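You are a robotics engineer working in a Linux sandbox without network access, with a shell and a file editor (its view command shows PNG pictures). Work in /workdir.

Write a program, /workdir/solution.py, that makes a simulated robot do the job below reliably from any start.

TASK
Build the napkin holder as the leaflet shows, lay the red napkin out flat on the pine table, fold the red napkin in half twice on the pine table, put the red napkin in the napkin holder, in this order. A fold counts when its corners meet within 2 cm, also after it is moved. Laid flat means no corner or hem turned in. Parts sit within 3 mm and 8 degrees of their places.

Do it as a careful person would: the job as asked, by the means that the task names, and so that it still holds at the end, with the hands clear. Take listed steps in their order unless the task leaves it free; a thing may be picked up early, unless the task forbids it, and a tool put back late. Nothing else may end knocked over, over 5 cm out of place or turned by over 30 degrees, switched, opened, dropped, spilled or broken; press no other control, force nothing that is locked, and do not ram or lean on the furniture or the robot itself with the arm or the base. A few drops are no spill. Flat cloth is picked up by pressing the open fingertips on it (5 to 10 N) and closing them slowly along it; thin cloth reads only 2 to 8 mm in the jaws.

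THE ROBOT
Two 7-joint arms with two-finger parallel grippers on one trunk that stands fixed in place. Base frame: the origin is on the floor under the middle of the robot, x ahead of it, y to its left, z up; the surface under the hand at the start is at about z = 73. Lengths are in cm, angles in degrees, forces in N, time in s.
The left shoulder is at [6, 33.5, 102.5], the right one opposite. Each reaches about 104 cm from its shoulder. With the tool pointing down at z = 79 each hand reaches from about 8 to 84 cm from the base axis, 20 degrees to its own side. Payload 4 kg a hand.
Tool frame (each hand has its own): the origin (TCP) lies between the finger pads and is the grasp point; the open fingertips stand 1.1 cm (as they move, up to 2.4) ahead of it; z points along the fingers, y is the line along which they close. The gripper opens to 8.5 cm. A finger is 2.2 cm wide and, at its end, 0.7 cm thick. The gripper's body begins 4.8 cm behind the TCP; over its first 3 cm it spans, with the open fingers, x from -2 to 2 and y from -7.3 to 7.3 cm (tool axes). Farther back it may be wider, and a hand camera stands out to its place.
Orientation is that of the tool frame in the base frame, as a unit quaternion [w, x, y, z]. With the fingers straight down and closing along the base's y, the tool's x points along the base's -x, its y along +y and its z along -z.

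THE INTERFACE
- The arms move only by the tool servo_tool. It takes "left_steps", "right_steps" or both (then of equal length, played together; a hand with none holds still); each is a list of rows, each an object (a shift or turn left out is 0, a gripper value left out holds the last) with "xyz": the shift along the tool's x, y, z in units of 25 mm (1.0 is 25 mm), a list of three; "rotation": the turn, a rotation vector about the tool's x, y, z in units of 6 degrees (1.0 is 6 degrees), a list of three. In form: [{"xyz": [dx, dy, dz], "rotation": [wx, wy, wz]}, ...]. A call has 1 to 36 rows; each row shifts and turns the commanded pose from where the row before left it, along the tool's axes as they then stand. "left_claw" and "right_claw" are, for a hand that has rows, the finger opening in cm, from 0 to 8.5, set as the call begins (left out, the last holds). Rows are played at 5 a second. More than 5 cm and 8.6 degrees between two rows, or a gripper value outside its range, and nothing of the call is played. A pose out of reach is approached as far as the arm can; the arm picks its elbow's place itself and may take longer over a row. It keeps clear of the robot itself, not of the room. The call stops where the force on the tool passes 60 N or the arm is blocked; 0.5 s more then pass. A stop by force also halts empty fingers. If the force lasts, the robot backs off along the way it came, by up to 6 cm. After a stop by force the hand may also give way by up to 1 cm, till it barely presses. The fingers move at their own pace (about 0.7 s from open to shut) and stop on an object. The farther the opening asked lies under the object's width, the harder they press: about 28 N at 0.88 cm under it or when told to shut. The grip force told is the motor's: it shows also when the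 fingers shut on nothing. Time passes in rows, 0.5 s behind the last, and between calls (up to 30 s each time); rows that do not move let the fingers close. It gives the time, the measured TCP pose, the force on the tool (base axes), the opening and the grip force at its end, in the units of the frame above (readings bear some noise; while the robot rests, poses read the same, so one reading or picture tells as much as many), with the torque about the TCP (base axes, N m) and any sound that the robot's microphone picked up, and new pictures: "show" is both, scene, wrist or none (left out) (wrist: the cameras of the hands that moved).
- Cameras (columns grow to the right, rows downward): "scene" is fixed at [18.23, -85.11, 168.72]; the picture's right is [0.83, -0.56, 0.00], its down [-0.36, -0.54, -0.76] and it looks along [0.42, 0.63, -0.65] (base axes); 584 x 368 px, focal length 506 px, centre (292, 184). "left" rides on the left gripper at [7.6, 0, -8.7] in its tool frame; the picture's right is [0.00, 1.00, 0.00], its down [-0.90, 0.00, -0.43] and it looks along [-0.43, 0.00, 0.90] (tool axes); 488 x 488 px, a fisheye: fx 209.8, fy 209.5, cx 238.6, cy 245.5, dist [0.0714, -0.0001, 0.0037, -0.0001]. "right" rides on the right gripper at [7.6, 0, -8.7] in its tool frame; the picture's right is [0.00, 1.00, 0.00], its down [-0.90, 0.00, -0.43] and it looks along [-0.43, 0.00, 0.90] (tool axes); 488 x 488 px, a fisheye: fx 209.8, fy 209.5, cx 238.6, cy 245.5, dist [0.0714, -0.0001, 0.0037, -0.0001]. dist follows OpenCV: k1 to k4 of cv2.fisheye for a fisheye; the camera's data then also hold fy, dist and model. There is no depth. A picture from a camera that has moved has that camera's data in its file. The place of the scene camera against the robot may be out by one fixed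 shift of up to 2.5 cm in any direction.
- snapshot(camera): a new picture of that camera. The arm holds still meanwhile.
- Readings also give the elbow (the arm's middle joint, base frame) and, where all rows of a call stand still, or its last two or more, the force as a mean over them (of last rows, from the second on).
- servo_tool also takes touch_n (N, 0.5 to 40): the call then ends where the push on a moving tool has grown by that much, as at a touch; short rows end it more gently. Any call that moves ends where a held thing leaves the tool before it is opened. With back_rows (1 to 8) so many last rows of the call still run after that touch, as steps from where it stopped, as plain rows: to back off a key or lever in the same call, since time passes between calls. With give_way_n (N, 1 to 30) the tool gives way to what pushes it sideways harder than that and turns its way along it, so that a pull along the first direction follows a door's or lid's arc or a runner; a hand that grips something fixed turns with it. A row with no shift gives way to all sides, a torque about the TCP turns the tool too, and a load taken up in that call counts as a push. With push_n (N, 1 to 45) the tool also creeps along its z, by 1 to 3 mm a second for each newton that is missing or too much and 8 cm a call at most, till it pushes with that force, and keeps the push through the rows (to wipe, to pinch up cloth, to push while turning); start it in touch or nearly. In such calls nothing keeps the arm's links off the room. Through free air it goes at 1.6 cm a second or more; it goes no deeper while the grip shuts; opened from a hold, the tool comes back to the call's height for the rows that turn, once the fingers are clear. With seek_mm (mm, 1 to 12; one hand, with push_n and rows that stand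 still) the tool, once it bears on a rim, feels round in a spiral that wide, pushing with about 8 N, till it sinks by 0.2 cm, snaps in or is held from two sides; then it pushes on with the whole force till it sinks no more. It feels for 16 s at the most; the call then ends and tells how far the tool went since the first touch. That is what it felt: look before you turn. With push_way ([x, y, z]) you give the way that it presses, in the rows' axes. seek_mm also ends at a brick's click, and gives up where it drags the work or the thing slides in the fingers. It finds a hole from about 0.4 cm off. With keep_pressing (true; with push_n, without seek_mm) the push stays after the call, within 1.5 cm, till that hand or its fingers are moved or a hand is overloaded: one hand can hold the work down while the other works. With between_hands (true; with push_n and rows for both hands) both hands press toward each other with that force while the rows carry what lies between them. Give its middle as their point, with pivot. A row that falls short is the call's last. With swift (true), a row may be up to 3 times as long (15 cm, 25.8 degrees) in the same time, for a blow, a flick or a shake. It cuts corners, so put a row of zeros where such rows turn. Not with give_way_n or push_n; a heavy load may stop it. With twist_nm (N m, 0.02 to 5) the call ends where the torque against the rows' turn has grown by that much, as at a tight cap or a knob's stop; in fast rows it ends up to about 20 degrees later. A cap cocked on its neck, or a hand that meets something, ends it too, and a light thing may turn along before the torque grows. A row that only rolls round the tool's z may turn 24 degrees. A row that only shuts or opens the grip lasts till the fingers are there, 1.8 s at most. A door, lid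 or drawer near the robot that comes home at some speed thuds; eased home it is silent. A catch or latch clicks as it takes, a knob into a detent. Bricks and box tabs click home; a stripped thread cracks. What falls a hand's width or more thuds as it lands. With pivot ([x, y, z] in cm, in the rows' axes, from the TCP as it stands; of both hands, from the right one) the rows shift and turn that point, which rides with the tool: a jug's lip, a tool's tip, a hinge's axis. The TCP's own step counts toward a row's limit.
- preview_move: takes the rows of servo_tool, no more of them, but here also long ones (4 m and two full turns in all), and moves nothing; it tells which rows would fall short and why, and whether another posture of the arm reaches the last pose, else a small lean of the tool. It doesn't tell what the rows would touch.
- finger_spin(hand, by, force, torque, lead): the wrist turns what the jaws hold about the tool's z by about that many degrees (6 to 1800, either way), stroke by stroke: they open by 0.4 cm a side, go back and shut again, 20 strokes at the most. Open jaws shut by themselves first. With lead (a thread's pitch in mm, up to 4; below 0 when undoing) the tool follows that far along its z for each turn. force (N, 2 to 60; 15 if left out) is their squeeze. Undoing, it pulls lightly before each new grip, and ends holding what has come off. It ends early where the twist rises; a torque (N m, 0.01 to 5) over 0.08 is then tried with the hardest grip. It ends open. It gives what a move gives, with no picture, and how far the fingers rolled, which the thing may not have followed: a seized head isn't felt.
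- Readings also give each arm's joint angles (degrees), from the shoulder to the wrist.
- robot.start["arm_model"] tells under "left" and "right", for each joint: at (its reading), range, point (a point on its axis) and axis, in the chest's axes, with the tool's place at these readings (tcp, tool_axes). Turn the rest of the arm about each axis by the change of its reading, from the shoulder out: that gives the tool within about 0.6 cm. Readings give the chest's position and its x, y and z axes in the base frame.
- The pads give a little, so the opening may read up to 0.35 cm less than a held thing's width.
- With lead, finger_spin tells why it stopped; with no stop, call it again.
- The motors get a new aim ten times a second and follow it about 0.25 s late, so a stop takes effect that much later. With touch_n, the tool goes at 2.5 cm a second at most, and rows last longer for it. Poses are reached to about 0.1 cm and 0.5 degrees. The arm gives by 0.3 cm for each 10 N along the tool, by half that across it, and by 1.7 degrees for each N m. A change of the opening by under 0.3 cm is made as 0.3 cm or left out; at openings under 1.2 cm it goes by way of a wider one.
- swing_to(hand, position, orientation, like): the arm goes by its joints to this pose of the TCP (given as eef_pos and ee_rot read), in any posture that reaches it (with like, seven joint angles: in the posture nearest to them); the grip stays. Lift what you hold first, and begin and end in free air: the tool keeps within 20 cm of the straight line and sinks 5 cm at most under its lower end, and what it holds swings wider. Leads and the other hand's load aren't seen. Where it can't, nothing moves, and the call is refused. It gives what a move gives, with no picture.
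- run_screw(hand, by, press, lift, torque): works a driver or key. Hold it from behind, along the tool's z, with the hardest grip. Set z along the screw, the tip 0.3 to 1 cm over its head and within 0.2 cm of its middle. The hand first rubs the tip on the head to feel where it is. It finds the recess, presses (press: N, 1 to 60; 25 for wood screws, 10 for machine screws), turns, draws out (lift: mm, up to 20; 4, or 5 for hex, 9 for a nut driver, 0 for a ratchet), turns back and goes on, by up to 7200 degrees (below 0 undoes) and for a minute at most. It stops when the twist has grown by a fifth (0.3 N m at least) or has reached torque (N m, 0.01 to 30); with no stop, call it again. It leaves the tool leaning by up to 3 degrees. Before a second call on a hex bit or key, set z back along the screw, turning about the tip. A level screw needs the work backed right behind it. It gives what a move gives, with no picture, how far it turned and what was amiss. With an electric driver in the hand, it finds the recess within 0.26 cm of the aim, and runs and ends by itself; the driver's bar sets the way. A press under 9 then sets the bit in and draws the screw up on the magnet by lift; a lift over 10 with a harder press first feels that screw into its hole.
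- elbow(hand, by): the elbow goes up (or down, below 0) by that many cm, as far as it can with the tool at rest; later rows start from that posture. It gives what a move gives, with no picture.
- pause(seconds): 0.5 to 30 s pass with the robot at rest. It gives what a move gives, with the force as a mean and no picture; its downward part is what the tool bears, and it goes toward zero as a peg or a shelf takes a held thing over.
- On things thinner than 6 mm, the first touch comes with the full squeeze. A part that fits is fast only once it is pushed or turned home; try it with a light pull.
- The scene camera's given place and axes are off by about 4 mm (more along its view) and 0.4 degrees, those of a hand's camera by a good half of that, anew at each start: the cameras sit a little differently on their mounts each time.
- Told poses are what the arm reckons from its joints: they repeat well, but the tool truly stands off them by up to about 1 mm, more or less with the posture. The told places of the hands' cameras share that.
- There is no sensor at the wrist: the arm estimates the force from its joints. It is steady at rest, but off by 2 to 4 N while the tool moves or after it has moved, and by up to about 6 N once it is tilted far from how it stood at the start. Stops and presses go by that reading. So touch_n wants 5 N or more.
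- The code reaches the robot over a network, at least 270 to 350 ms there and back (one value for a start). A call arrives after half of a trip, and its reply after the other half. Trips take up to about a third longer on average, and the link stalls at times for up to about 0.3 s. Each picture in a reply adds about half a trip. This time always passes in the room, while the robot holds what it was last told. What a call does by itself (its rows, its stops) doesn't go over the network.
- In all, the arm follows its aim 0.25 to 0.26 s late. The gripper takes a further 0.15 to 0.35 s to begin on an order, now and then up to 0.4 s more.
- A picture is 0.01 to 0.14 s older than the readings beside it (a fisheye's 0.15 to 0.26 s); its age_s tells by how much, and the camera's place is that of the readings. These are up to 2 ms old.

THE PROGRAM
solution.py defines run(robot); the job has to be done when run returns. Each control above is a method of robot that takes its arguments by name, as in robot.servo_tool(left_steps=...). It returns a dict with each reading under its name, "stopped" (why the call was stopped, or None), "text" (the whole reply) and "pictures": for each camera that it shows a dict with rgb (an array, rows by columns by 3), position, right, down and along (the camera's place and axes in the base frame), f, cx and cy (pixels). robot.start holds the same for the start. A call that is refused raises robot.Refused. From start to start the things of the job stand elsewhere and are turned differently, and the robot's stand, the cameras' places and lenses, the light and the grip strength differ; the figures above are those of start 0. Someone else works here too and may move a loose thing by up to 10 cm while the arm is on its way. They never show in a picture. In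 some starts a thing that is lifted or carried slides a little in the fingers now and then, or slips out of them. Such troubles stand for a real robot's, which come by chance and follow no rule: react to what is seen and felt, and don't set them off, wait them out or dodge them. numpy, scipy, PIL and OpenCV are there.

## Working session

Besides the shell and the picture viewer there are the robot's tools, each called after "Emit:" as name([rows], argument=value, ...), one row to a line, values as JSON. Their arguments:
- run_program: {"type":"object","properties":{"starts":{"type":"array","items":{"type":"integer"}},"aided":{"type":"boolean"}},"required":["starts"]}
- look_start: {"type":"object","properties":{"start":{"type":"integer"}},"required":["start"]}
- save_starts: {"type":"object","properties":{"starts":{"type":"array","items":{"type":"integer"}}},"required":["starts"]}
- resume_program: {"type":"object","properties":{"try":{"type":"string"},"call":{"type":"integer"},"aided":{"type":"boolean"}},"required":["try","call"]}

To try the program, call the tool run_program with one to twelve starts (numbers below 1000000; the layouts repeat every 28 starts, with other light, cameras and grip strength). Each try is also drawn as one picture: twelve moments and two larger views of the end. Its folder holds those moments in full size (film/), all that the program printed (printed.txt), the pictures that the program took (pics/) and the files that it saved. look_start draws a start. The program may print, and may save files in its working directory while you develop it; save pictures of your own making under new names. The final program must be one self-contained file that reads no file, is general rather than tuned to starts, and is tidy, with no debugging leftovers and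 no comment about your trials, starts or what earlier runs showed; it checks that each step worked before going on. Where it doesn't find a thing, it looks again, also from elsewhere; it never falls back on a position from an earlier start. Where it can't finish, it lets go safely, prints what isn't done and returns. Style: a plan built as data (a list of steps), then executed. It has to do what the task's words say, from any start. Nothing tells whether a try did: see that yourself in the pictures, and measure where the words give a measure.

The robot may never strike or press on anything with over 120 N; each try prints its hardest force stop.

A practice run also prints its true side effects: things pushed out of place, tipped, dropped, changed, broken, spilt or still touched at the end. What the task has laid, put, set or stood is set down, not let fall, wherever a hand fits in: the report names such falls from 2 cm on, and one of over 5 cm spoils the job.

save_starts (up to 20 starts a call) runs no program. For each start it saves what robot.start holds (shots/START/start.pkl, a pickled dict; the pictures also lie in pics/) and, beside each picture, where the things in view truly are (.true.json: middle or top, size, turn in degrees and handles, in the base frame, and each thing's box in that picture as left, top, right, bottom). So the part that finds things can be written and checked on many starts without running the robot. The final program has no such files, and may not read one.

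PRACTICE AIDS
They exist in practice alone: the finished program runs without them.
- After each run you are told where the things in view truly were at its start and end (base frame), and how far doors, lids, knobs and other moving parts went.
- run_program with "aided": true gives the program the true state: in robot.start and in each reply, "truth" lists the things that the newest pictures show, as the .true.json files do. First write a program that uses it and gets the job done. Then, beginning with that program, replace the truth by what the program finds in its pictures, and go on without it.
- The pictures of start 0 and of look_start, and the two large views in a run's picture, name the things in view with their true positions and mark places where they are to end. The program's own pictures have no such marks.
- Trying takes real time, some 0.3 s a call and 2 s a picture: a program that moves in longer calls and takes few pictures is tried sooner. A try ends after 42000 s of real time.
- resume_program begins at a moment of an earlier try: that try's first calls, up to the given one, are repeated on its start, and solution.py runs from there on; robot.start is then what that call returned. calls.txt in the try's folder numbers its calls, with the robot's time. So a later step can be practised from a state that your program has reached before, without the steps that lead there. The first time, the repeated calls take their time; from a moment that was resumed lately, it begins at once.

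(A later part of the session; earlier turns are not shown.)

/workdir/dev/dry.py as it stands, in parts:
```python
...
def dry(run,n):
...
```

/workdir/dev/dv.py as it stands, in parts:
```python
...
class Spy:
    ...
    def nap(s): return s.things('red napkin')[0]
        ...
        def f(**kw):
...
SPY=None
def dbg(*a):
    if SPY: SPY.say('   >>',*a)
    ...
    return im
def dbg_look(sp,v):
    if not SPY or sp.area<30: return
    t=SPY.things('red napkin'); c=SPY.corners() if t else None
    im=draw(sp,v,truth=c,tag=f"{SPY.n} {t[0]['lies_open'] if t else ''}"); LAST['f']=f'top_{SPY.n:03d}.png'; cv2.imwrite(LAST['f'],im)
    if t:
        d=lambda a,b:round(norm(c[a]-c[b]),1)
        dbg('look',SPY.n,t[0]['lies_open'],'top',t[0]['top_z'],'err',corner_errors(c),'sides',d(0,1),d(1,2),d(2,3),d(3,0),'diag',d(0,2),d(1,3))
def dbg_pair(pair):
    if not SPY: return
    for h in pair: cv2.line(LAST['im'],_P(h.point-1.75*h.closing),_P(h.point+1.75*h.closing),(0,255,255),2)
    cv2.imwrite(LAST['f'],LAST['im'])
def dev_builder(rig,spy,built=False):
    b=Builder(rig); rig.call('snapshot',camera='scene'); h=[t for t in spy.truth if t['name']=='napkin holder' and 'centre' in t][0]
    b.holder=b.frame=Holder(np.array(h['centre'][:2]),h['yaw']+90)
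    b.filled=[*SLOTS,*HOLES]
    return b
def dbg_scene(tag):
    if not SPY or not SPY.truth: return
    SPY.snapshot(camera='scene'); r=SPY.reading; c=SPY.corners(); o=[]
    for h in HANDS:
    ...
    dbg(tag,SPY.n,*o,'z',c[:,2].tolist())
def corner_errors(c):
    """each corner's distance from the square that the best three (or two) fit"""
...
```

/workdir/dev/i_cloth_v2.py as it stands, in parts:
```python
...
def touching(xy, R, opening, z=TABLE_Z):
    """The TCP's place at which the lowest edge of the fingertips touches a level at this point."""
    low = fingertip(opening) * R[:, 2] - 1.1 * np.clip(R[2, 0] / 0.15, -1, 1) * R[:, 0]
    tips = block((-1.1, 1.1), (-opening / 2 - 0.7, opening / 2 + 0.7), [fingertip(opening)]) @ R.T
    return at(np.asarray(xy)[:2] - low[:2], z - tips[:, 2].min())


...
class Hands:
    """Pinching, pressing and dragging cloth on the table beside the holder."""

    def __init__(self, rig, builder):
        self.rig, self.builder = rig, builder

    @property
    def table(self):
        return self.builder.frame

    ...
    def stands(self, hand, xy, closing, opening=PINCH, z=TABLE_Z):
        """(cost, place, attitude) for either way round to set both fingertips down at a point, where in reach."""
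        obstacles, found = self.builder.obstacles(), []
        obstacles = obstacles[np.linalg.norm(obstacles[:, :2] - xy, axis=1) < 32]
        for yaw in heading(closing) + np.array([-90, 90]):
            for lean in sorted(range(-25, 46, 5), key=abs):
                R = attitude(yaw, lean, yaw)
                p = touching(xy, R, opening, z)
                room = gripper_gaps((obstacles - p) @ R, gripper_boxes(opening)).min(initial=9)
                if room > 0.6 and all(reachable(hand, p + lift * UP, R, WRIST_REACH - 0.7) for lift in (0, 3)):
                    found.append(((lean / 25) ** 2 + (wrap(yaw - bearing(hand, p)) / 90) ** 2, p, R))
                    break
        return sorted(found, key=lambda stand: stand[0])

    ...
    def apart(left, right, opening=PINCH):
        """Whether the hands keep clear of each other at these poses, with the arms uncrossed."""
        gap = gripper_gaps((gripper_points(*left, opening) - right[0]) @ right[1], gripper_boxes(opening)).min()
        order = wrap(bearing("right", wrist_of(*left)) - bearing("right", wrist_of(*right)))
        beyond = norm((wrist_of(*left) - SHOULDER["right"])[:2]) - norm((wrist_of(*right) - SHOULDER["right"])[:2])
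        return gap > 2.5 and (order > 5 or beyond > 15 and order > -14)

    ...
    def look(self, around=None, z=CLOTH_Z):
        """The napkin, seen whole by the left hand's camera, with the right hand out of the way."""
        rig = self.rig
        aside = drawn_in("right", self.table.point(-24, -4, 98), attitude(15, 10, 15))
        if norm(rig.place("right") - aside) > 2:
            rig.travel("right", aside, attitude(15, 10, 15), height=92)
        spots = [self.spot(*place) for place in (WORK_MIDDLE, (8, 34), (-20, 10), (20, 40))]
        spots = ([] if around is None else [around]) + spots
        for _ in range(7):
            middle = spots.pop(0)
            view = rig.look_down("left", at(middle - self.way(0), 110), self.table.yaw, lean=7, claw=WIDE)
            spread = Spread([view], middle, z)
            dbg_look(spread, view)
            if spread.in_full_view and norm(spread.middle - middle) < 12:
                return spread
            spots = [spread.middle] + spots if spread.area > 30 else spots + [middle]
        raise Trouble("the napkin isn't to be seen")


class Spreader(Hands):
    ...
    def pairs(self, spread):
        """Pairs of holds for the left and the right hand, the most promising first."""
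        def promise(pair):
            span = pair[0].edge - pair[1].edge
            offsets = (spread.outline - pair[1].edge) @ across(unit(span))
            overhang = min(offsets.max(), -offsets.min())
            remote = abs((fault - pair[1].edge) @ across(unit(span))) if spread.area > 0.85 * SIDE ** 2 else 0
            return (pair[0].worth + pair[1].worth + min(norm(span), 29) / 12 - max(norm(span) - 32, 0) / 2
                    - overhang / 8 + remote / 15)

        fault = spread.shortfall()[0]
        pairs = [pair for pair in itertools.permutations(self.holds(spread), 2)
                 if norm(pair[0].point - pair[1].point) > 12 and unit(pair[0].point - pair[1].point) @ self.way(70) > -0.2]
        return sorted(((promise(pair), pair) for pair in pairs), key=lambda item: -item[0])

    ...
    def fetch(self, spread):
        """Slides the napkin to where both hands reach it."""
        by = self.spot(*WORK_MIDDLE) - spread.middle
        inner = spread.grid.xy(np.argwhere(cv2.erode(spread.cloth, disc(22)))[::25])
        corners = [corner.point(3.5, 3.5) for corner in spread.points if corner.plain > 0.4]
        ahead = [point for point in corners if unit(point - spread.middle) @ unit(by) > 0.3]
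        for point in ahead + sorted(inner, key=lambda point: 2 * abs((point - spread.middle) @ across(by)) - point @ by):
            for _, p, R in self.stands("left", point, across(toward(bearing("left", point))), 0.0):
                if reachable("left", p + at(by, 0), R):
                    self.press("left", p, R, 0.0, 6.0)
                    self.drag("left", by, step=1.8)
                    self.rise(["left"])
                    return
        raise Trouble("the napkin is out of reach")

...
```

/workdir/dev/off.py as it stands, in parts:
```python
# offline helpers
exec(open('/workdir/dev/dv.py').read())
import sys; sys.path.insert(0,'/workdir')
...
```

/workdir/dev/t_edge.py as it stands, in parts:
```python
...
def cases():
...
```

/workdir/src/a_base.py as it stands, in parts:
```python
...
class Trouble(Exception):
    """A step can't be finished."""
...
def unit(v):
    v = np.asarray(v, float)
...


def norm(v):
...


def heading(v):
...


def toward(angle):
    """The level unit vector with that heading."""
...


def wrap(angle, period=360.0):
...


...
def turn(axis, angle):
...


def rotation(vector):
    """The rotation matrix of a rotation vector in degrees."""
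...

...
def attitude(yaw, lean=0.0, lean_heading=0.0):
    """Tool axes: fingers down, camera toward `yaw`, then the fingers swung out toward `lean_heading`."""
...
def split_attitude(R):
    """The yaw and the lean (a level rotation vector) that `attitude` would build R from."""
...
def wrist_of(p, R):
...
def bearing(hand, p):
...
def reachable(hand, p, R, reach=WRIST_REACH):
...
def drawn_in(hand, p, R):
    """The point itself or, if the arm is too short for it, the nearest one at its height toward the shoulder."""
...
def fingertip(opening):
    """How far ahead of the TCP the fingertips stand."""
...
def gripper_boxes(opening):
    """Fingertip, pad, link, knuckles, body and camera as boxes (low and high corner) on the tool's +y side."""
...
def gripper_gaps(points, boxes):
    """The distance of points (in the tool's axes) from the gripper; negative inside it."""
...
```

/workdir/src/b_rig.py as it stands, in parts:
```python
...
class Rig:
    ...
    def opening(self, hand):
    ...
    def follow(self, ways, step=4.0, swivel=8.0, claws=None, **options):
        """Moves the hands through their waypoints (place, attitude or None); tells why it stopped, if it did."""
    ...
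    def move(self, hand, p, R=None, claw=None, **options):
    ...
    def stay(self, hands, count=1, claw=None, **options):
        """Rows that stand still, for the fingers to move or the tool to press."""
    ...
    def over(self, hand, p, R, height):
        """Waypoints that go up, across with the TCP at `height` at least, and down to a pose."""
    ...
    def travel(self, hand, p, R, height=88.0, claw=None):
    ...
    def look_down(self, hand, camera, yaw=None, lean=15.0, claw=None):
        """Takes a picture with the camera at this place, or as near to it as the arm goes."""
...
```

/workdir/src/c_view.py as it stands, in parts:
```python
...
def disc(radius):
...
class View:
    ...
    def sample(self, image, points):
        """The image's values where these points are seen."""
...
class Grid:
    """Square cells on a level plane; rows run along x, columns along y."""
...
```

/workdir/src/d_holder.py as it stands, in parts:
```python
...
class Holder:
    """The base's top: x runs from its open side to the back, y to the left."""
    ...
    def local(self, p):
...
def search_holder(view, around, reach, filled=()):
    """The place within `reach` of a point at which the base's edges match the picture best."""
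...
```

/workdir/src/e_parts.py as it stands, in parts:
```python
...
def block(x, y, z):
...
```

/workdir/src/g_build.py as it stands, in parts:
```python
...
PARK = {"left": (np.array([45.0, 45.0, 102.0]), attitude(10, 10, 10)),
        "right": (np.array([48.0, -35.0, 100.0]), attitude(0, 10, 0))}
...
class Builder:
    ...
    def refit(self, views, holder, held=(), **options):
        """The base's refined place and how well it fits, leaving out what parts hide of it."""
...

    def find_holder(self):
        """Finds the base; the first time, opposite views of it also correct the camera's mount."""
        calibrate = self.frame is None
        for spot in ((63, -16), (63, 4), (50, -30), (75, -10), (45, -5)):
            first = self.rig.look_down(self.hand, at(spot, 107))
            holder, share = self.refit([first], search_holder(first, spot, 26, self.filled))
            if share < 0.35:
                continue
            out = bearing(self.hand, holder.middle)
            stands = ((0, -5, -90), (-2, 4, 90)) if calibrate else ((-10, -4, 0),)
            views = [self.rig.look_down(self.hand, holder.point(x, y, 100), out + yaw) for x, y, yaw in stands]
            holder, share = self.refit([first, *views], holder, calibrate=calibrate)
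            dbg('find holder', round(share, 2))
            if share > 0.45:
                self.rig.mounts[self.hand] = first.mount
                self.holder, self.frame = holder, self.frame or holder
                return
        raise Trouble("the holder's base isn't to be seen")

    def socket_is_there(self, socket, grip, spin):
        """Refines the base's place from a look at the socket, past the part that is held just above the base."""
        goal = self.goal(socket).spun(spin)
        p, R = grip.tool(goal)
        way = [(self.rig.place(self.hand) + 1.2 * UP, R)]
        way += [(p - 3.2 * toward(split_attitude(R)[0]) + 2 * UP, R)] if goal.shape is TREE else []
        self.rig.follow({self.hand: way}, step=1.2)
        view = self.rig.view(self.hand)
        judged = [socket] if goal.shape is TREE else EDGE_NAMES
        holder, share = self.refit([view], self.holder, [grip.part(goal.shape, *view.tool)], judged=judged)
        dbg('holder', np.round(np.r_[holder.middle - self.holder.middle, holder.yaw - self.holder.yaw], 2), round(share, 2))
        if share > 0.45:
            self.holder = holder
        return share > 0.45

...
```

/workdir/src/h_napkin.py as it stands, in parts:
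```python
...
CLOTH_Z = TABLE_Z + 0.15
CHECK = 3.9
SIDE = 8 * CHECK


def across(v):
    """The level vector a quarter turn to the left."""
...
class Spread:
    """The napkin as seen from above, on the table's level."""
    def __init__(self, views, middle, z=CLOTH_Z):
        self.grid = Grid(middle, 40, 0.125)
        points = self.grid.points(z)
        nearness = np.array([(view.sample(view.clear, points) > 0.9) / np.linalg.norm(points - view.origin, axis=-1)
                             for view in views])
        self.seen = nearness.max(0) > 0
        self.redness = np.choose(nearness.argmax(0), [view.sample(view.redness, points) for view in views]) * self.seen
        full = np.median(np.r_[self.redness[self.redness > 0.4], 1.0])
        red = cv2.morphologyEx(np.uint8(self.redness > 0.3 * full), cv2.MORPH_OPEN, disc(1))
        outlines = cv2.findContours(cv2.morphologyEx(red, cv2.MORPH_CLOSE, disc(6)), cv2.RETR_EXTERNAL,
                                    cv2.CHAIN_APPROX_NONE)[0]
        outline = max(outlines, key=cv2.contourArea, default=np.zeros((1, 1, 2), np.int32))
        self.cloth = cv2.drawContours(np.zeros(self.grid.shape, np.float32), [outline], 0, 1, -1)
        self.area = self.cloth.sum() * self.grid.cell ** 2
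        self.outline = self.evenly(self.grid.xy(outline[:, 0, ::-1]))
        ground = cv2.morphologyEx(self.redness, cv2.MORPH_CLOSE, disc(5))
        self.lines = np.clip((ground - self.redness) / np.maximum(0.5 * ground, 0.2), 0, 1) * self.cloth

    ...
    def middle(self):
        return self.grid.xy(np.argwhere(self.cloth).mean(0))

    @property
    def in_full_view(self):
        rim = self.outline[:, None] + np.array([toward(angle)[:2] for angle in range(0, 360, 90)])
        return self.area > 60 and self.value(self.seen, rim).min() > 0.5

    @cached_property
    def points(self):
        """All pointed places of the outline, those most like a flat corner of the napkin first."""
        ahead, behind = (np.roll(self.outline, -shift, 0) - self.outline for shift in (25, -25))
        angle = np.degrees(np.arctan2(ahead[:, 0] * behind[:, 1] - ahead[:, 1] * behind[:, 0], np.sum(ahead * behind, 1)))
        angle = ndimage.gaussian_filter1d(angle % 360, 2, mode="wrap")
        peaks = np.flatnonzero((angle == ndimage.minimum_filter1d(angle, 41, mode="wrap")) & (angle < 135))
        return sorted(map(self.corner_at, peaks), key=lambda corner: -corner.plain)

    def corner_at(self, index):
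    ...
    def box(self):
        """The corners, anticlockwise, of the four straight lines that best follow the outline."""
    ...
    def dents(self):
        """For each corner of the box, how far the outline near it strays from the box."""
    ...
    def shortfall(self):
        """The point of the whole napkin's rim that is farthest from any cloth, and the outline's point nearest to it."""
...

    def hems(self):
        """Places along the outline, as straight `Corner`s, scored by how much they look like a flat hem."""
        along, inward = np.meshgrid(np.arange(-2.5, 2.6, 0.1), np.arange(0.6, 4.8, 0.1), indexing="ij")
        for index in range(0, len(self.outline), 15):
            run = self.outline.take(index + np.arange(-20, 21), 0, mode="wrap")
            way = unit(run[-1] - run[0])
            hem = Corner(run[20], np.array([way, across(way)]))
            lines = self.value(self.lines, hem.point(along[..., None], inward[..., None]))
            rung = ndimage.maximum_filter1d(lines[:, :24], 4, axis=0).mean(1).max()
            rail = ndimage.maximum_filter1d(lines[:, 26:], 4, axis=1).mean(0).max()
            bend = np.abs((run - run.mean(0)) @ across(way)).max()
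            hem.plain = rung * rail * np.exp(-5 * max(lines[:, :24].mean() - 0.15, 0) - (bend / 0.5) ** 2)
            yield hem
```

View /workdir/v/a.png

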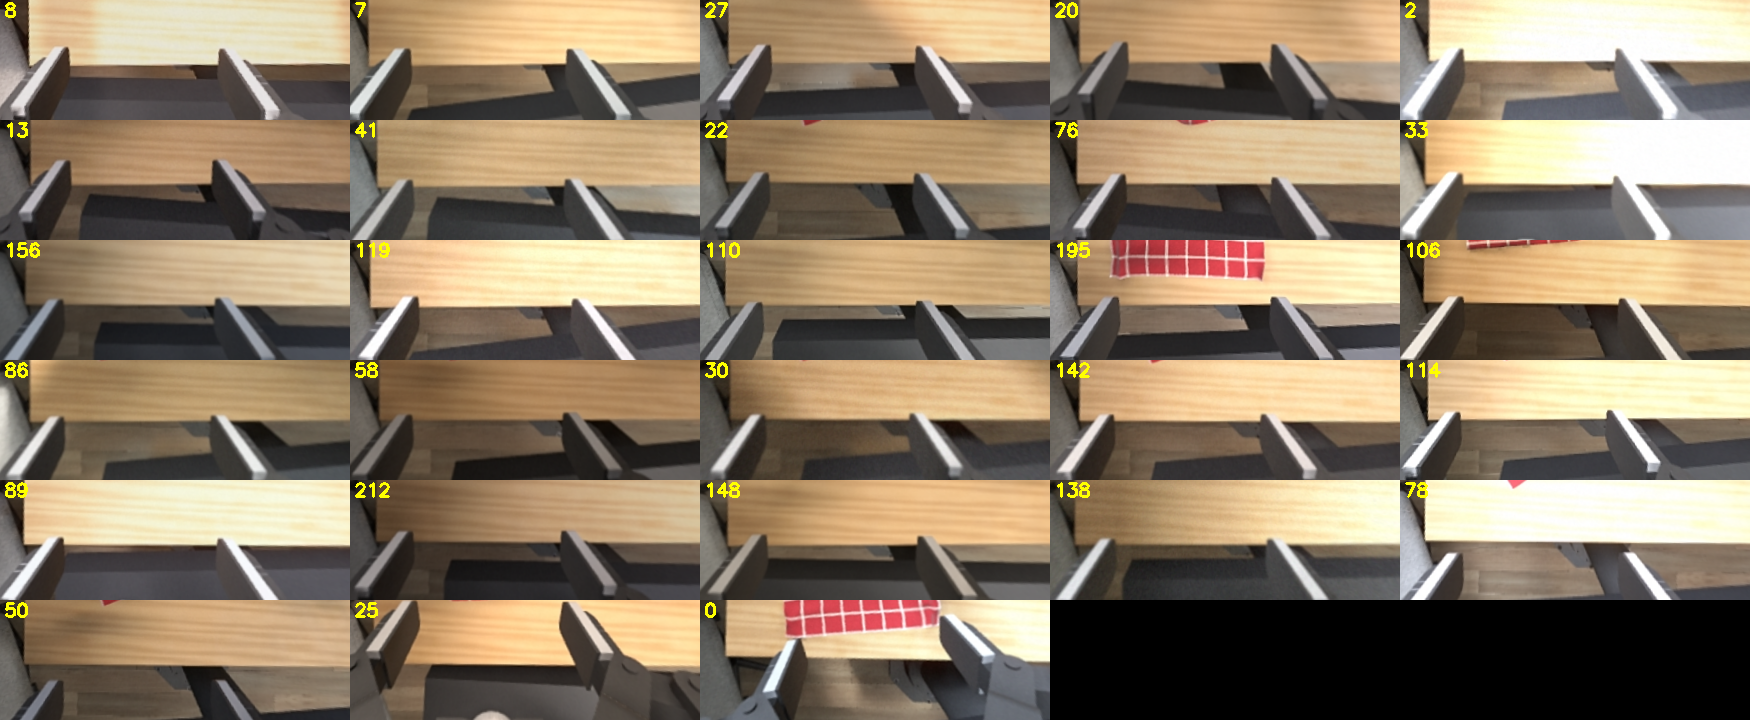

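```bash
cd /workdir; cat >> src/h_napkin.py <<'P'


def table_frame(view, frame):
    """Axes like the holder's, but with the table's front edge at x = TABLE_EDGE; None if no edge shows."""
    best = (0.5, None)
    us, vs = np.arange(-7, 7, 0.15), np.arange(-20, 20, 0.5)
    for yaw in frame.yaw + np.arange(-6, 6.1, 0.25):
        middle = frame.point(TABLE_EDGE, 35, TABLE_Z)
        points = middle + us[:, None, None] * toward(yaw) + vs[:, None] * toward(yaw + 90)
        rise = ndimage.gaussian_filter1d(view.sample(view.shade, points), 2, axis=0, order=1) / 0.15
        seen = ndimage.minimum_filter1d(view.sample(view.clear, points), 9, axis=0) > 0.9
        score = np.sum(np.tanh(rise / 0.5) * seen, 1) / np.maximum(seen.sum(1), 30)
        if score.max() > best[0]:
            origin = middle + (us[score.argmax()] - TABLE_EDGE) * toward(yaw) - 35 * toward(yaw + 90)
            best = (score.max(), Holder(origin[:2], yaw))
    return best[1]
P
python - <<'P'
s=open('src/h_napkin.py').read()
s=s.replace("SIDE = 8 * CHECK\n","SIDE = 8 * CHECK\nTABLE_EDGE = -42.0\n")
s=s.replace('''    def hems(self):''','''    def lies_as_in(self, view):
        """Whether another picture shows cloth just inside this outline and none just outside it."""
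        ways = np.roll(self.outline, -5, 0) - np.roll(self.outline, 5, 0)
        inward = np.c_[-ways[:, 1], ways[:, 0], 0 * ways[:, 0]] / np.linalg.norm(ways, axis=1)[:, None]
        inner, outer = (np.c_[self.outline, np.full(len(ways), self.z)] + side * inward for side in (1.0, -1.3))
        seen = np.minimum(view.sample(view.clear, inner), view.sample(view.clear, outer)) > 0.9
        seen &= np.linalg.norm(inner - view.origin, axis=1) < 2.2 * (view.origin[2] - self.z)
        agree = view.sample(view.redness, inner) - view.sample(view.redness, outer) > 0.25
        dbg('lies', seen.sum(), round(agree[seen].mean(), 2))
        return np.sum(agree & seen) >= 0.45 * seen.sum()

    def hems(self):''')
s=s.replace("self.grid = Grid(middle, 40, 0.125)","self.grid, self.z = Grid(middle, 40, 0.125), z")
open('src/h_napkin.py','w').write(s)
P
cat > src/i_cloth.py <<'P'


# ---------------------------------------------------------------- handling cloth

PINCH, BITE = 4.0, 2.8
WORK_MIDDLE = (-20.0, 37.0)
LANE = WORK_MIDDLE[1]
FAR_ROW = -6.0
OVERSHOOT, SLACK = 2.0, 7.0
SWAYS = rotation([(roll, pitch, 0) for pitch, roll in sorted(itertools.product(range(-60, 61, 2), range(-45, 46, 3)),
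                                                             key=lambda sway: sway[0] ** 2 + 4 * sway[1] ** 2)])


@dataclass(eq=False)
class Hold:
    """Where the fingers stand, and the line along which they close, to pinch up cloth near a point of its edge."""
    point: np.ndarray
    closing: np.ndarray
    worth: float = 0.0
    edge: np.ndarray = None


def touching(xy, R, opening, z=TABLE_Z):
    """The TCP's place at which the lowest edge of the fingertips touches a level at this point."""
    low = fingertip(opening) * R[:, 2] - 1.1 * np.clip(R[2, 0] / 0.15, -1, 1) * R[:, 0]
    tips = block((-1.1, 1.1), (-opening / 2 - 0.7, opening / 2 + 0.7), [fingertip(opening)]) @ R.T
    return at(np.asarray(xy)[:2] - low[:2], z - tips[:, 2].min())


def gripper_points(p, R, opening):
    boxes = [block(*(np.linspace(low, high, 4) for low, high in box.T)) for box in gripper_boxes(opening)]
    points = np.concatenate(boxes)
    return np.r_[points, points * (1, -1, 1)] @ R.T + p


def apart(left, right):
    """Whether the hands keep clear of each other at these poses, with the arms uncrossed."""
    gap = gripper_gaps((gripper_points(*left, PINCH) - right[0]) @ right[1], gripper_boxes(PINCH)).min()
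    order = wrap(bearing("right", wrist_of(*left)) - bearing("right", wrist_of(*right)))
    beyond = norm((wrist_of(*left) - SHOULDER["right"])[:2]) - norm((wrist_of(*right) - SHOULDER["right"])[:2])
    return gap > 2.5 and (order > 5 or beyond > 15 and order > -14)


def downward(R):
    return (-UP @ R).tolist()


class Bar:
    """Both hands with cloth between them, moved as one by stages: their middle in the table's axes, height, heading."""

    def __init__(self, rig, table):
        self.rig, self.table = rig, table
        left, right = self.tips()
        self.width, yaw = norm(left - right), heading(left - right) - 90
        self.attitudes = {hand: turn(UP, -yaw) @ rig.pose(hand)[1] for hand in HANDS}
        self.stage = np.array([*table.local((left + right) / 2), left[2] - TABLE_Z, wrap(yaw - table.yaw)])

    def tips(self):
        return [p + fingertip(0) * R[:, 2] for p, R in map(self.rig.pose, HANDS)]

    def pose(self, hand, u, v, height, angle):
        """The hand's pose at a stage, swayed about its fingertips as little as its reach allows."""
        axes = turn(UP, self.table.yaw + angle)
        tip = self.table.point(u, v, TABLE_Z + height) + axes[:, 1] * self.width / (2 if hand == "left" else -2)
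        attitudes = axes @ SWAYS @ self.attitudes[hand]
        wrists = tip - (WRIST_TO_TCP + fingertip(0)) * attitudes[:, :, 2]
        reach = np.linalg.norm(wrists - SHOULDER[hand], axis=1)
        R = attitudes[np.max([reach - WRIST_REACH + 2, 33 - reach, 25 - wrists[:, 0], 0 * reach], 0).argmin()]
        return tip - fingertip(0) * R[:, 2], R

    def go(self, *stages, **options):
        way = []
        for stage in np.array(stages, float):
            count = int(max(abs(stage[3] - self.stage[3]) / 15, norm(stage[:3] - self.stage[:3]) / 10)) + 1
            way, self.stage = way + list(np.linspace(self.stage, stage, count + 1)[1:]), stage
        stopped = self.rig.follow({hand: [self.pose(hand, *stage) for stage in way] for hand in HANDS}, **options)
        if stopped: dbg('STOP', stopped[:60], self.stage)
        return stopped

    def lift(self, height, **options):
        return self.go((*self.stage[:2], height, self.stage[3]), **options)

    def stretch(self, width):
        """Draws the hands apart to that width, or till the cloth is taut."""
        if width > self.width:
            self.width = width
            if self.go(self.stage, step=0.3, touch_n=5):
                self.width = norm(np.subtract(*self.tips())) - 0.8


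class Hands:
    """Pinching, pressing and dragging cloth on the table beside the holder."""

    def __init__(self, rig, builder):
        self.rig, self.builder = rig, builder

    @cached_property
    def table(self):
        frame = self.builder.frame
        for place in ((-26, 35), (-20, 28), (-32, 40)):
            if table := table_frame(self.view_from(frame.point(*place)), frame):
                return table
        raise Trouble("the table's edge isn't to be seen")

    def spot(self, u, v):
        return self.table.point(u, v)[:2]

    def way(self, angle):
        return toward(self.table.yaw + angle)[:2]

    def view_from(self, xy, height=110.0):
        """A picture from the left hand's camera, with the right hand out of the way."""
        rig, frame = self.rig, self.builder.frame
        aside = drawn_in("right", frame.point(-22, -20, 98), attitude(15, 10, 15))
        if norm(rig.place("right") - aside) > 2:
            rig.travel("right", aside, attitude(15, 10, 15), height=92)
        return rig.look_down("left", at(xy, height), frame.yaw, lean=7, claw=WIDE)

    def look(self, around=None, z=CLOTH_Z, height=110.0):
        """The napkin, seen whole from above."""
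        spots = [self.spot(*place) for place in (WORK_MIDDLE, (8, 34), (-20, 10), (20, 40))]
        spots = ([] if around is None else [around]) + spots
        for _ in range(7):
            middle = spots.pop(0)
            view = self.view_from(middle - self.way(0), height)
            spread = Spread([view], middle, z)
            dbg_look(spread, view)
            if spread.in_full_view and norm(spread.middle - middle) < 10:
                return spread
            spots, height = [spread.middle] + spots if spread.area > 30 else spots + [middle], 110.0
        raise Trouble("the napkin isn't to be seen")

    def stands(self, hand, xy, closing, opening=PINCH):
        """(cost, place, attitude) for either way round to set both fingertips down at a point, where in reach."""
        obstacles, found = self.builder.obstacles(), []
        obstacles = obstacles[np.linalg.norm(obstacles[:, :2] - xy, axis=1) < 32]
        for yaw in heading(closing) + np.array([-90, 90]):
            for lean in sorted(range(-25, 46, 5), key=abs):
                R = attitude(yaw, lean, yaw)
                p = touching(xy, R, opening)
                room = gripper_gaps((obstacles - p) @ R, gripper_boxes(opening)).min(initial=9)
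                if room > 0.6 and all(reachable(hand, p + lift * UP, R, WRIST_REACH - 0.7) for lift in (0, 3)):
                    found.append(((lean / 25) ** 2 + (wrap(yaw - bearing(hand, p)) / 90) ** 2, p, R))
                    break
        return sorted(found, key=lambda stand: stand[0])

    def plan_pair(self, pair, opening=PINCH):
        """Each hand's pose at its hold, such that the hands can then turn to stand side by side, or None."""
        spin, options = wrap(self.table.yaw + 90 - heading(pair[0].point - pair[1].point)), []
        for hand, hold, side in zip(HANDS, pair, (90, -90)):
            middle = bearing(hand, self.spot(*WORK_MIDDLE) + 15 * self.way(side))
            options.append([(cost + ((wrap(split_attitude(R)[0] - middle) + spin) / 100) ** 4, (p, R))
                            for cost, p, R in self.stands(hand, hold.point, hold.closing, opening)])
        plans = [(left[0] + right[0], {"left": left[1], "right": right[1]})
                 for left, right in itertools.product(*options) if apart(left[1], right[1])]
        return min(plans, key=lambda plan: plan[0], default=(0, None))[1]

    def hover(self, hand, p, R, opening):
        return self.rig.follow({hand: self.rig.over(hand, p + 4 * UP, R, 88.0)}, claws={hand: opening})

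    def press(self, hand, p, R, force):
        """Sets the hovering fingertips down where `touching` has put them, and presses."""
        self.rig.move(hand, p + 0.7 * UP, R, step=1.5)
        self.rig.stay([hand], 5, push_n=force, push_way=downward(R))

    def has_cloth(self, hand):
        return self.rig.opening(hand) > 0.1

    def pinch_up(self, spread, poses, opening=PINCH, force=7.0, widths=(0.1, 2.0)):
        """Pinches up the cloth with each of the hands, if it still lies as seen; tells whether they all have it."""
        rig = self.rig
        if any(self.hover(hand, *pose, opening) for hand, pose in poses.items()) or not spread.lies_as_in(rig.view("left")):
            self.rise(poses)
            return False
        for hand, (p, R) in poses.items():
            self.press(hand, p, R, force)
        for hand, (p, R) in poses.items():
            rig.stay([hand], 4, claw=0, push_n=force, push_way=downward(R))
        rig.follow({hand: [(rig.place(hand) + UP, None)] for hand in poses}, step=1)
        dbg('pinched', [rig.opening(hand) for hand in poses])
        if all(widths[0] < rig.opening(hand) < widths[1] for hand in poses):
            return True
        self.release(poses, opening)
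        return False

    def rise(self, hands, by=8.0):
        poses = {hand: self.rig.pose(hand) for hand in hands}
        self.rig.follow({hand: [(p + 2 * UP, R), (drawn_in(hand, p + by * UP, R), R)] for hand, (p, R) in poses.items()},
                        step=2.5)

    def release(self, hands, opening=PINCH):
        self.rig.stay(hands, 4, claw=opening)
        self.rise(hands)

    def fetch(self, spread):
        """Slides the napkin to where both hands reach it."""
        by = self.spot(*WORK_MIDDLE) - spread.middle
        corners = [corner.point(3.5, 3.5) for corner in spread.points if corner.plain > 0.4]
        ahead = [point for point in corners if unit(point - spread.middle) @ unit(by) > 0.3]
        inner = sorted(spread.inside(2.75), key=lambda point: 2 * abs((point - spread.middle) @ across(by)) - point @ by)
        for point in ahead + inner[::5]:
            for _, p, R in self.stands("left", point, across(toward(bearing("left", point))), 0.0):
                if reachable("left", p + at(by, 0), R):
                    self.hover("left", p, R, 0.0)
                    self.press("left", p, R, 6.0)
                    self.rig.shift("left", at(by, 0), step=1.8, push_n=6.0, push_way=downward(R))
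                    self.rise(["left"])
                    return
        raise Trouble("the napkin is out of reach")


class Spreader(Hands):
    """Lifts the napkin by one hem, lays it with that hem over the table's front edge and draws it back."""

    def holds(self, spread):
        found = []
        for corner in spread.points:
            inward = unit(corner.sides.sum(0))
            tip = corner.tip + corner.gap * inward * (corner.plain < 0.25)
            worth = 0.5 + 2 * corner.plain
            if corner.sides[0] @ corner.sides[1] > 0.6:
                found.append(Hold(tip + BITE * inward, inward, worth, tip))
            else:
                found += [Hold(tip + BITE * side + 1.0 * sign * across(side), side, worth, tip)
                          for side, sign in zip(corner.sides, (1, -1))]
        return found + [Hold(hem.point(0, BITE), hem.sides[1], 0.8 * hem.plain, hem.tip) for hem in spread.hems()]

    def pairs(self, spread, facing):
        """Pairs of holds for the left and the right hand, the most promising first."""
        def promise(left, right):
            span = left.edge - right.edge
            inward = -across(unit(span))
            offsets = (spread.outline - right.edge) @ inward
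            overhang = min(-offsets.min(), offsets.max() + 12 * (facing is None))
            square = abs(left.closing @ inward) + abs(right.closing @ inward)
            wanted = 0 if facing is None else 3 * unit((left.edge + right.edge) / 2 - middle) @ facing
            return (left.worth + right.worth + min(norm(span), 29) / 12 - max(norm(span) - 32, 0) / 2
                    - overhang / 8 + square / 2 + wanted)

        middle = spread.middle
        pairs = [pair for pair in itertools.permutations(self.holds(spread), 2)
                 if norm(pair[0].point - pair[1].point) > 12 and unit(pair[0].point - pair[1].point) @ self.way(110) > -0.1]
        return sorted(((promise(*pair), pair) for pair in pairs), key=lambda item: -item[0])

    def lay_over_edge(self):
        """Lifts the pinched napkin, pulls it taut and lays it toward the robot."""
        bar = Bar(self.rig, self.table)
        u, v, _, angle = bar.stage
        bar.go((u, v, 12, angle), (-18, (v + LANE) / 2, 32, angle), (-16, LANE, 33, 0), step=2.5)
        bar.stretch(SIDE - 2.2)
        bar.go((0, LANE, 32, 0), (-3, LANE, 27, 0), (-9, LANE, 23, 0), (-22, LANE, 13, 0), step=2.0)
        both = all(map(self.has_cloth, HANDS))
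        bar.go((TABLE_EDGE - OVERSHOOT, LANE, 2.2, 0) if both else (TABLE_EDGE + 8, LANE, 1, 0), step=2.0)
        self.release(HANDS)
        return both

    def draw_back(self, spread):
        """Presses on the napkin's far corners, lets it down over the edge a little and draws it on to the table."""
        points = [max(spread.inside(1.75), key=lambda point: point @ self.way(angle)) for angle in (40, -40)]
        rows = self.table.local(points)[:, 0]
        by, slack = self.way(0) * (FAR_ROW - rows.max()), self.way(0) * np.clip(rows.min() - TABLE_EDGE - 6, 0, SLACK)
        poses = {}
        for hand, point in zip(HANDS, points):
            stands = self.stands(hand, point + by, across(toward(bearing(hand, point + by))), 0.0)
            if not stands or not reachable(hand, stands[0][1] - at(by, 0), stands[0][2]):
                return self.fetch(spread)
            poses[hand] = stands[0][1] - at(by, 0), stands[0][2]
        if not apart(*poses.values()):
            return self.fetch(spread)
        for hand in HANDS:
            self.hover(hand, *poses[hand], 0.0)
            self.press(hand, *poses[hand], 6.0)
        for shift in (-slack, slack + by):
            self.rig.follow({hand: [(self.rig.place(hand) + at(shift, 0), None)] for hand in HANDS}, step=1.5, push_n=6.0)
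            if shift @ self.way(0) < 0: dbg_scene('slack')
        self.rise(HANDS)

    def shake_out(self, spread):
        """Lifts the top layer by one corner, so that the napkin falls open, and lays it toward the robot."""
        rig = self.rig
        for corner in spread.points:
            inward = unit(corner.sides.sum(0))
            for _, p, R in self.stands("left", corner.tip + 3.6 * inward, inward, 3.0)[:1]:
                if self.pinch_up(spread, {"left": (p, R)}, 3.0, 6.0):
                    R = attitude(split_attitude(R)[0], 0, 0)
                    stages = ((-18, 46), (-6, 46), (-8, 38), (-20, 18), (-36, 1.2))
                    way = [(p + 12 * UP, R)] + [(self.table.point(u, LANE + 4, TABLE_Z + height + fingertip(0)), R)
                                                for u, height in stages]
                    rig.follow({"left": [(drawn_in("left", *pose), R) for pose in way]}, step=2.5)
                    self.release(["left"])
                return
        self.fetch(spread)

    def spread_once(self, spread, facing=None):
        pairs = self.pairs(spread, facing)
        far = norm(spread.middle - self.spot(*WORK_MIDDLE)) > 14
        for promise, pair in pairs[:80 * (not far)]:
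            if poses := self.plan_pair(pair):
                dbg_pair(pair)
                if self.pinch_up(spread, poses) and self.lay_over_edge():
                    self.draw_back(self.look(self.spot(-29, LANE)))
                return
        self.fetch(spread)

    def lay_flat(self):
        """Works on the napkin till it lies flat within both hands' reach."""
        turns = 0
        for attempt in range(16):
            spread = self.look()
            if spread.is_flat and norm(spread.middle - self.spot(*WORK_MIDDLE)) < 10:
                return spread
            if spread.is_flat or norm(spread.middle - self.spot(*WORK_MIDDLE)) > 14:
                self.fetch(spread)
            elif spread.is_folded or attempt in (7, 12):
                self.shake_out(spread)
            elif spread.area < 0.8 * SIDE ** 2:
                self.spread_once(spread)
            else:
                turns += 1
                self.spread_once(spread, self.way(-90 if turns % 4 else 0))
        raise Trouble("the napkin won't lie flat")
P
cat > src/j_fold.py <<'P'


# ---------------------------------------------------------------- folding

FREE = dict(mode=0)


class Folder(Spreader):
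    """Folds the napkin by lifting it at both ends of the crease and laying the hanging halves down together."""

    def crease_ends(self, box, angle, inset):
        """Points just inside the middles of the two sides of a box that face this way and the opposite one."""
        middles = (box + np.roll(box, -1, 0)) / 2
        order = np.argsort(middles @ self.way(angle))
        first, second = middles[order[-1]], middles[order[0]]
        return first + inset * unit(second - first), second + inset * unit(first - second)

    def close_pair(self, left, right, opening, z=TABLE_Z):
        """Poses that close across the line between two points near each other, the hands leaning apart."""
        yaw = heading(left - right)
        return {hand: (touching(xy, attitude(yaw, lean, yaw), opening, z), attitude(yaw, lean, yaw))
                for hand, xy, lean in (("left", left, -10), ("right", right, 18))}

    def lay_crease(self, u, v, ground=0.0, run=22.0, frame=None):
        """Lifts the pinched crease and draws it toward the robot as it comes down, to end at this place."""
        bar = Bar(self.rig, frame or self.table)
        bar.lift(19, step=1.2)
        dbg_fold('hang')
        high = 19 + 7 * (ground > 0)
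        bar.go((*bar.stage[:2], high, bar.stage[3]), (u + run, v, high, 0), step=1.5, swivel=4)
        self.rig.stay(HANDS, 5)
        stages = ((1, 17.5), (0.87, 14), (0.6, 10.5), (0.27, 4.5), (0, 0.9)) if run > 20 else (
            (1, 14.5), (0.82, 11), (0.55, 7), (0.27, 3.6), (0, 0.9))
        bar.go(*((u + share * run, v, ground + height, 0) for share, height in stages), step=1.2)
        dbg_fold('held')
        if FREE['mode'] == 0:
            self.release(HANDS, 3.5)
        elif FREE['mode'] == 1:
            self.release(HANDS, 1.5)
        else:
            self.rig.stay(HANDS, 4, claw=1.5)
            bar.go((u - 4, v, ground + 1.2, 0), step=0.6)
            self.rise(HANDS)

    def fold_once(self, spread):
        ends = self.crease_ends(spread.square, 90, 1.3)
        poses = self.plan_pair([Hold(end, across(unit(ends[0] - ends[1]))) for end in ends], 4.4)
        if poses and self.pinch_up(spread, poses, 4.4, 7.0, (0.1, 0.5)):
            self.lay_crease(-27, LANE - 2)
            return True

    def fold_again(self, spread):
        if self.pinch_up(spread, self.close_pair(*self.crease_ends(spread.box, 0, 1.3), 4.8), 4.8, 11.0, (0.2, 1.2)):
            self.lay_crease(-30, 26)
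            return True

    def stow(self, spread):
        rig = self.rig
        for hand in HANDS:
            self.hover(hand, *self.last[hand], 3.5)
        rig.follow({hand: [self.last[hand]] for hand in HANDS}, step=1)
        rig.stay(HANDS, 5, claw=0)
        dbg('regrip', [rig.opening(hand) for hand in HANDS])
        if not all(map(self.has_cloth, HANDS)):
            self.release(HANDS)
            return False
        self.lay_crease(-8, 0, HOLDER_TOP - TABLE_Z, 15, self.builder.holder)
        return True
P
python - <<'P'
s=open('/workdir/src/h_napkin.py').read()
s=s.replace('''    @cached_property
    def points(self):''','''    def inside(self, margin):
        """Points on the cloth at least this far from its outline."""
        return self.grid.xy(np.argwhere(cv2.erode(self.cloth, disc(int(margin / self.grid.cell))))[::5])

    @cached_property
    def points(self):''')
s=s.replace('''    def lies_as_in(''','''    def is_box(self, short, long, slack):
        """Whether the outline is a clean rectangle of this size."""
        return np.abs(np.sort(self.lengths) - (short, short, long, long)).max() < slack and self.dents.max() < slack

    @property
    def is_flat(self):
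        return self.is_box(SIDE - 0.3, SIDE - 0.3, 1.1) and norm(np.subtract(*self.shortfall())) < 1.4

    @property
    def is_folded(self):
        return self.is_box(SIDE / 2, SIDE, 4) or self.is_box(SIDE / 2, SIDE / 2, 4)

    def lies_as_in(''')
open('/workdir/src/h_napkin.py','w').write(s)
s=open('/workdir/src/j_fold.py').read()
s=s.replace("        dbg_fold('held')\n","        dbg_fold('held')\n        self.last = {hand: self.rig.pose(hand) for hand in HANDS}\n")
open('/workdir/src/j_fold.py','w').write(s)
s=open('/workdir/dev/dv.py').read()
s+='''def fold_state():
    c=SPY.corners(); l=np.c_[FRAME.local(c),c[:,2]-73]; D=np.linalg.norm(c[:,None]-c,axis=-1); f=lambda a:' '.join(f'{x:.1f}' for x in a)
    if D.max()<15: m=l.mean(0)*(1,1,0); return f'max {D.max():.1f} at {f(m[:2])} : '+' | '.join(f(x) for x in l-m)
    ps=((0,1),(3,2)) if D[0,1]<D[0,3] else ((0,3),(1,2))
    return ' | '.join(f'{a}-{b} {f(l[a]-l[b])}' for a,b in ps)
def dbg_fold(tag,snap=True):
    if not SPY or not SPY.truth: return
    if snap: SPY.snapshot(camera='scene')
    dbg(tag,SPY.n,fold_state(),'top',SPY.nap()['top_z'])
'''
s=s.replace("    b.filled=[*SLOTS,*HOLES]\n","    b.filled=[*SLOTS,*HOLES]; globals()['FRAME']=b.frame\n")
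open('/workdir/dev/dv.py','w').write(s)
P
python - <<'P'
__name__='x'
exec(open('/workdir/dev/dry.py').read()); exec(open('/workdir/dev/t_edge.py').read())
print([(st,round(F.local(T.point(-42,35))[0]+39,1),T.yaw-F.yaw) if (T:=table_frame(v,H)) else (st,None) for st,H,F,v in cases()])
for run,n in (('034_start13',44),('034_start13',75),('034_start2',44),('034_start2',78),('034_start27',76),('034_start27',109),('034_start7',46),('034_start7',113),('032_start13',104),('032_start13',34)):
    rig,b,sp=dry(run,n); print(run,n,sp.is_flat,np.round(sp.lengths,1),np.round(sp.dents,1),round(norm(np.subtract(*sp.shortfall())),1))
for run,n in (('034_start13',44),('034_start7',46)):
    rig,b,sp=dry(run,n); s=Folder(rig,b); s.table=b.frame; rig.view=lambda h:None; Spread.lies_as_in=lambda s,v:True; s.look=lambda *a:sp
    s.spread_once(sp,s.way(-90)); print('a'); s.shake_out(sp); print('b'); s.fold_once(sp); print('c')
    sp.box=np.array([s.spot(*q) for q in ((-28,20),(-13,20),(-13,51),(-28,51))]); s.fold_again(sp); print('d',apart(*s.last.values())); s.stow(sp)
P
```

```text
[(8, np.float64(-1.0), np.float64(-0.25)), (7, np.float64(-0.4), np.float64(-0.25)), (27, np.float64(-5.6), np.float64(2.0)), (20, np.float64(-0.3), np.float64(-0.5)), (2, np.float64(-0.9), np.float64(-0.25)), (13, np.float64(-0.9), np.float64(-0.25)), (41, np.float64(-1.2), np.float64(0.25)), (22, np.float64(-0.2), np.float64(-1.5)), (76, np.float64(-0.5), np.float64(0.5)), (33, np.float64(-0.7), np.float64(-1.25)), (156, np.float64(-0.7), np.float64(-0.25)), (119, np.float64(-0.7), np.float64(-0.75)), (110, np.float64(-3.5), np.float64(0.25)), (195, np.float64(-0.8), np.float64(0.25)), (106, np.float64(-0.4), np.float64(0.25)), (86, np.float64(-0.8), np.float64(0.25)), (58, np.float64(-0.5), np.float64(0.0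)), (30, np.float64(-0.5), np.float64(0.0)), (142, np.float64(-0.8), np.float64(-0.5)), (114, np.float64(-0.3), np.float64(0.5)), (89, np.float64(-0.9), np.float64(-0.75)), (212, np.float64(-0.2), np.float64(-1.0)), (148, np.float64(-0.9), np.float64(0.25)), (138, np.float64(-0.6), np.float64(-0.25)), (78, np.float64(0.1), np.float64(-0.5)), (50, np.float64(-0.7), np.float64(-0.75)), (25, np.float64(-0.6), np.float64(-1.0)), (0, np.float64(-0.6), np.float64(0.0))]
034_start13 44 True [30.6 30.6 30.1 30.5] [0.3 0.4 0.2 0.3] 0.9
034_start13 75 True [30.2 30.4 30.5 30.7] [0.5 0.5 0.3 0.2] 1.2
034_start2 44 True [31.  30.9 30.9 31.2] [0.4 0.3 0.3 0.3] 0.5
034_start2 78 True [31.  31.1 31.3 30.7] [0.4 0.3 0.2 0.4] 0.8
034_start27 76 True [30.5 30.8 30.6 30.6] [0.7 0.6 0.3 0.3] 1.2
034_start27 109 True [31.  30.6 30.7 30.4] [0.7 0.3 0.3 0.4] 0.9
034_start7 46 True [31.  30.8 31.5 31.2] [0.5 0.3 0.3 0.3] 0.6
034_start7 113 True [31.3 31.4 31.4 31.5] [0.3 0.4 0.2 0.3] 0.3
032_start13 104 True [30.4 30.5 29.8 30.3] [0.3 0.5 0.5 0.4] 1.3
032_start13 34 False [30.5 30.  29.8 30.3] [0.5 0.4 0.3 0.7] 1.6
a
unreach left [29. 39. 77.] 25 32 5
unreach left [29. 39. 77.] 25 32 5
unreach left [29. 39. 85.] 27 32 28
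b
c
d True
a
unreach left [35. 31. 77.] 29 40 12
unreach left [35. 31. 77.] 29 40 12
b
c
d True
```

```bash
cd /workdir; python - <<'P'
s=open('src/h_napkin.py').read()
s=s.replace("    best = (0.5, None)\n","    best = (12.0, None)\n")
s=s.replace("""        rise = ndimage.gaussian_filter1d(view.sample(view.shade, points), 2, axis=0, order=1) / 0.15
""","""        sharp, soft = (ndimage.gaussian_filter1d(view.sample(view.rgb, points)[..., 0], blur, axis=0, order=1) / 0.15
                       for blur in (2, 8))
""")
s=s.replace("np.sum(np.tanh(rise / 0.5) * seen, 1)","np.sum((sharp - soft) * seen, 1)")
open('src/h_napkin.py','w').write(s)
s=open('src/i_cloth.py').read()
a=s.index('        """The hand\'s pose at a stage'); b=s.index('    def go(')
s=s[:a]+'''        yaw = self.table.yaw + angle
        tip = self.table.point(u, v, TABLE_Z + height) + toward(yaw + (90 if hand == "left" else -90)) * self.width / 2
        return swayed(hand, tip, turn(UP, yaw) @ self.attitudes[hand], yaw)

'''+s[b:]
s=s.replace('''class Bar:''','''def swayed(hand, tip, R, yaw):
    """The pose with the shut fingertips at a point, swayed from R, by choice along `yaw`, no more than reach needs."""
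    attitudes = turn(UP, yaw) @ SWAYS @ turn(UP, -yaw) @ R
    wrists = tip - (WRIST_TO_TCP + fingertip(0)) * attitudes[:, :, 2]
    reach = np.linalg.norm(wrists - SHOULDER[hand], axis=1)
    R = attitudes[np.max([reach - WRIST_REACH + 2, 33 - reach, 25 - wrists[:, 0], 0 * reach], 0).argmin()]
    return tip - fingertip(0) * R[:, 2], R


class Bar:''')
a=s.index('                    R = attitude(split_attitude(R)[0], 0, 0)'); b=s.index('                    self.release(["left"])')
s=s[:a]+'''                    stages = ((-18, 46), (-6, 46), (-8, 38), (-20, 18), (-36, 1.2))
                    tips = [p + 10 * UP] + [self.table.point(u, LANE, TABLE_Z + height) for u, height in stages]
                    self.rig.follow({"left": [swayed("left", tip, R, self.table.yaw) for tip in tips]}, step=2.5)
'''+s[b:]
s=s.replace('''and lays it toward the robot."""
        rig = self.rig
        for corner''','''and lays it toward the robot."""
        for corner''')
open('src/i_cloth.py','w').write(s)
s=open('src/g_build.py').read()
a=s.index('    def find_holder('); b=s.index('    def socket_is_there')
s=s[:a]+'''    def find_holder(self, hand=hand):
        """Finds the base; the first time with each hand, opposite views of it also correct that camera's mount."""
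        calibrate, side = not self.rig.mounts[hand].any(), 1 if hand == "left" else -1
        for spot in ((63, 12 * side - 4), (63, -8 * side - 4), (50, 26 * side - 4), (75, -10), (45, -5)):
            first = self.rig.look_down(hand, at(spot, 107))
            holder, share = self.refit([first], search_holder(first, spot, 26, self.filled))
            if share < 0.35:
                continue
            out = bearing(hand, holder.middle)
            stands = ((0, 5, 90), (-2, -4, -90)) if calibrate else ((-10, 4, 0),)
            views = [self.rig.look_down(hand, holder.point(x, y * side, 100), out + yaw * side) for x, y, yaw in stands]
            holder, share = self.refit([first, *views], holder, calibrate=calibrate)
            dbg('find holder', round(share, 2), np.round(first.mount, 2), np.round(holder.middle, 2))
            if share > 0.45:
                self.rig.mounts[hand] = first.mount
                self.holder, self.frame = holder, self.frame or holder
                return
        raise Trouble("the holder's base isn't to be seen")

'''+s[b:]
open('src/g_build.py','w').write(s)
s=open('dev/dv.py').read()
s=s.replace("    b.filled=[*SLOTS,*HOLES]; globals","    if not built: rig.follow({'right':[PARK['right']]}); b.find_holder('left')\n    b.filled=[*SLOTS,*HOLES]; globals")
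s=s.replace("""'err',corner_errors(c),'sides',d(0,1),d(1,2),d(2,3),d(3,0),'diag',d(0,2),d(1,3))""","""'err',corner_errors(c),'box',np.round(sp.lengths,1),np.round(sp.dents,1),'short',round(norm(np.subtract(*sp.shortfall())),1))""")
s=s.replace("def dbg_look(sp,v):\n    if not SPY or sp.area<30: return\n","def dbg_look(sp,v):\n    if not SPY or sp.area<30: return\n    np.save('mount.npy',v.mount)\n")
open('dev/dv.py','w').write(s)
P
python - <<'P'
__name__='x'
exec(open('/workdir/dev/dry.py').read()); exec(open('/workdir/dev/t_edge.py').read())
print(*[f"{st}:{F.local(T.point(-42,35))[0]+39:.1f}/{T.yaw-F.yaw}" if (T:=table_frame(v,H)) else (st,None) for st,H,F,v in cases()])
rig,b,sp=dry('034_start13',44); s=Folder(rig,b); s.table=b.frame; rig.view=lambda h:None; Spread.lies_as_in=lambda s,v:True; s.shake_out(sp)
P
cat > solution.py <<'P'
exec(open('/workdir/dev/off.py').read())
import os
START=int(os.getcwd().split('start')[-1])
def run(robot):
    global SPY
    SPY=spy=Spy(robot); rig=Rig(spy); b=dev_builder(rig,spy)
    s=Folder(rig,b); s.fetch(s.look(s.spot(8,34)))
    for k in range(3):
        FREE['mode']=(k+START)%3
        sp=s.lay_flat(); dbg('MODE',FREE['mode'])
        if not any(s.fold_once(sp) or not (sp:=s.look()) for _ in range(2)): continue
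        sp=s.look(s.spot(-19,35),73.3,103); dbg_fold('F1',0)
        if not any(s.fold_again(sp) or not (sp:=s.look()) for _ in range(2)): continue
        sp=s.look(s.spot(-22,26),73.5,100); dbg_fold('F2',0)
    s.stow(sp); rig.travel('left',*PARK['left']); rig.look_down('right',b.holder.point(-3,0,100)); dbg_fold('ST',0)
P
```

```text
8:-0.9/0.25 7:-0.4/-0.25 27:-0.3/-0.25 20:-0.3/-0.25 2:-0.9/0.0 13:-0.9/0.25 41:-1.2/0.0 22:-0.2/-0.75 76:-0.6/0.0 33:-0.7/-0.25 156:-0.7/-0.25 119:-0.7/-0.75 110:-0.6/0.0 195:-0.8/0.25 106:-0.4/-0.5 86:-0.8/0.0 58:-0.5/0.0 30:-0.5/-0.25 142:-0.8/-0.5 114:-0.5/0.5 89:-0.7/0.0 212:-0.1/-0.5 148:-0.9/0.0 138:-0.6/-0.25 78:0.1/-0.5 50:-0.7/-0.5 25:-0.6/-0.5 0:-0.4/-0.25
```

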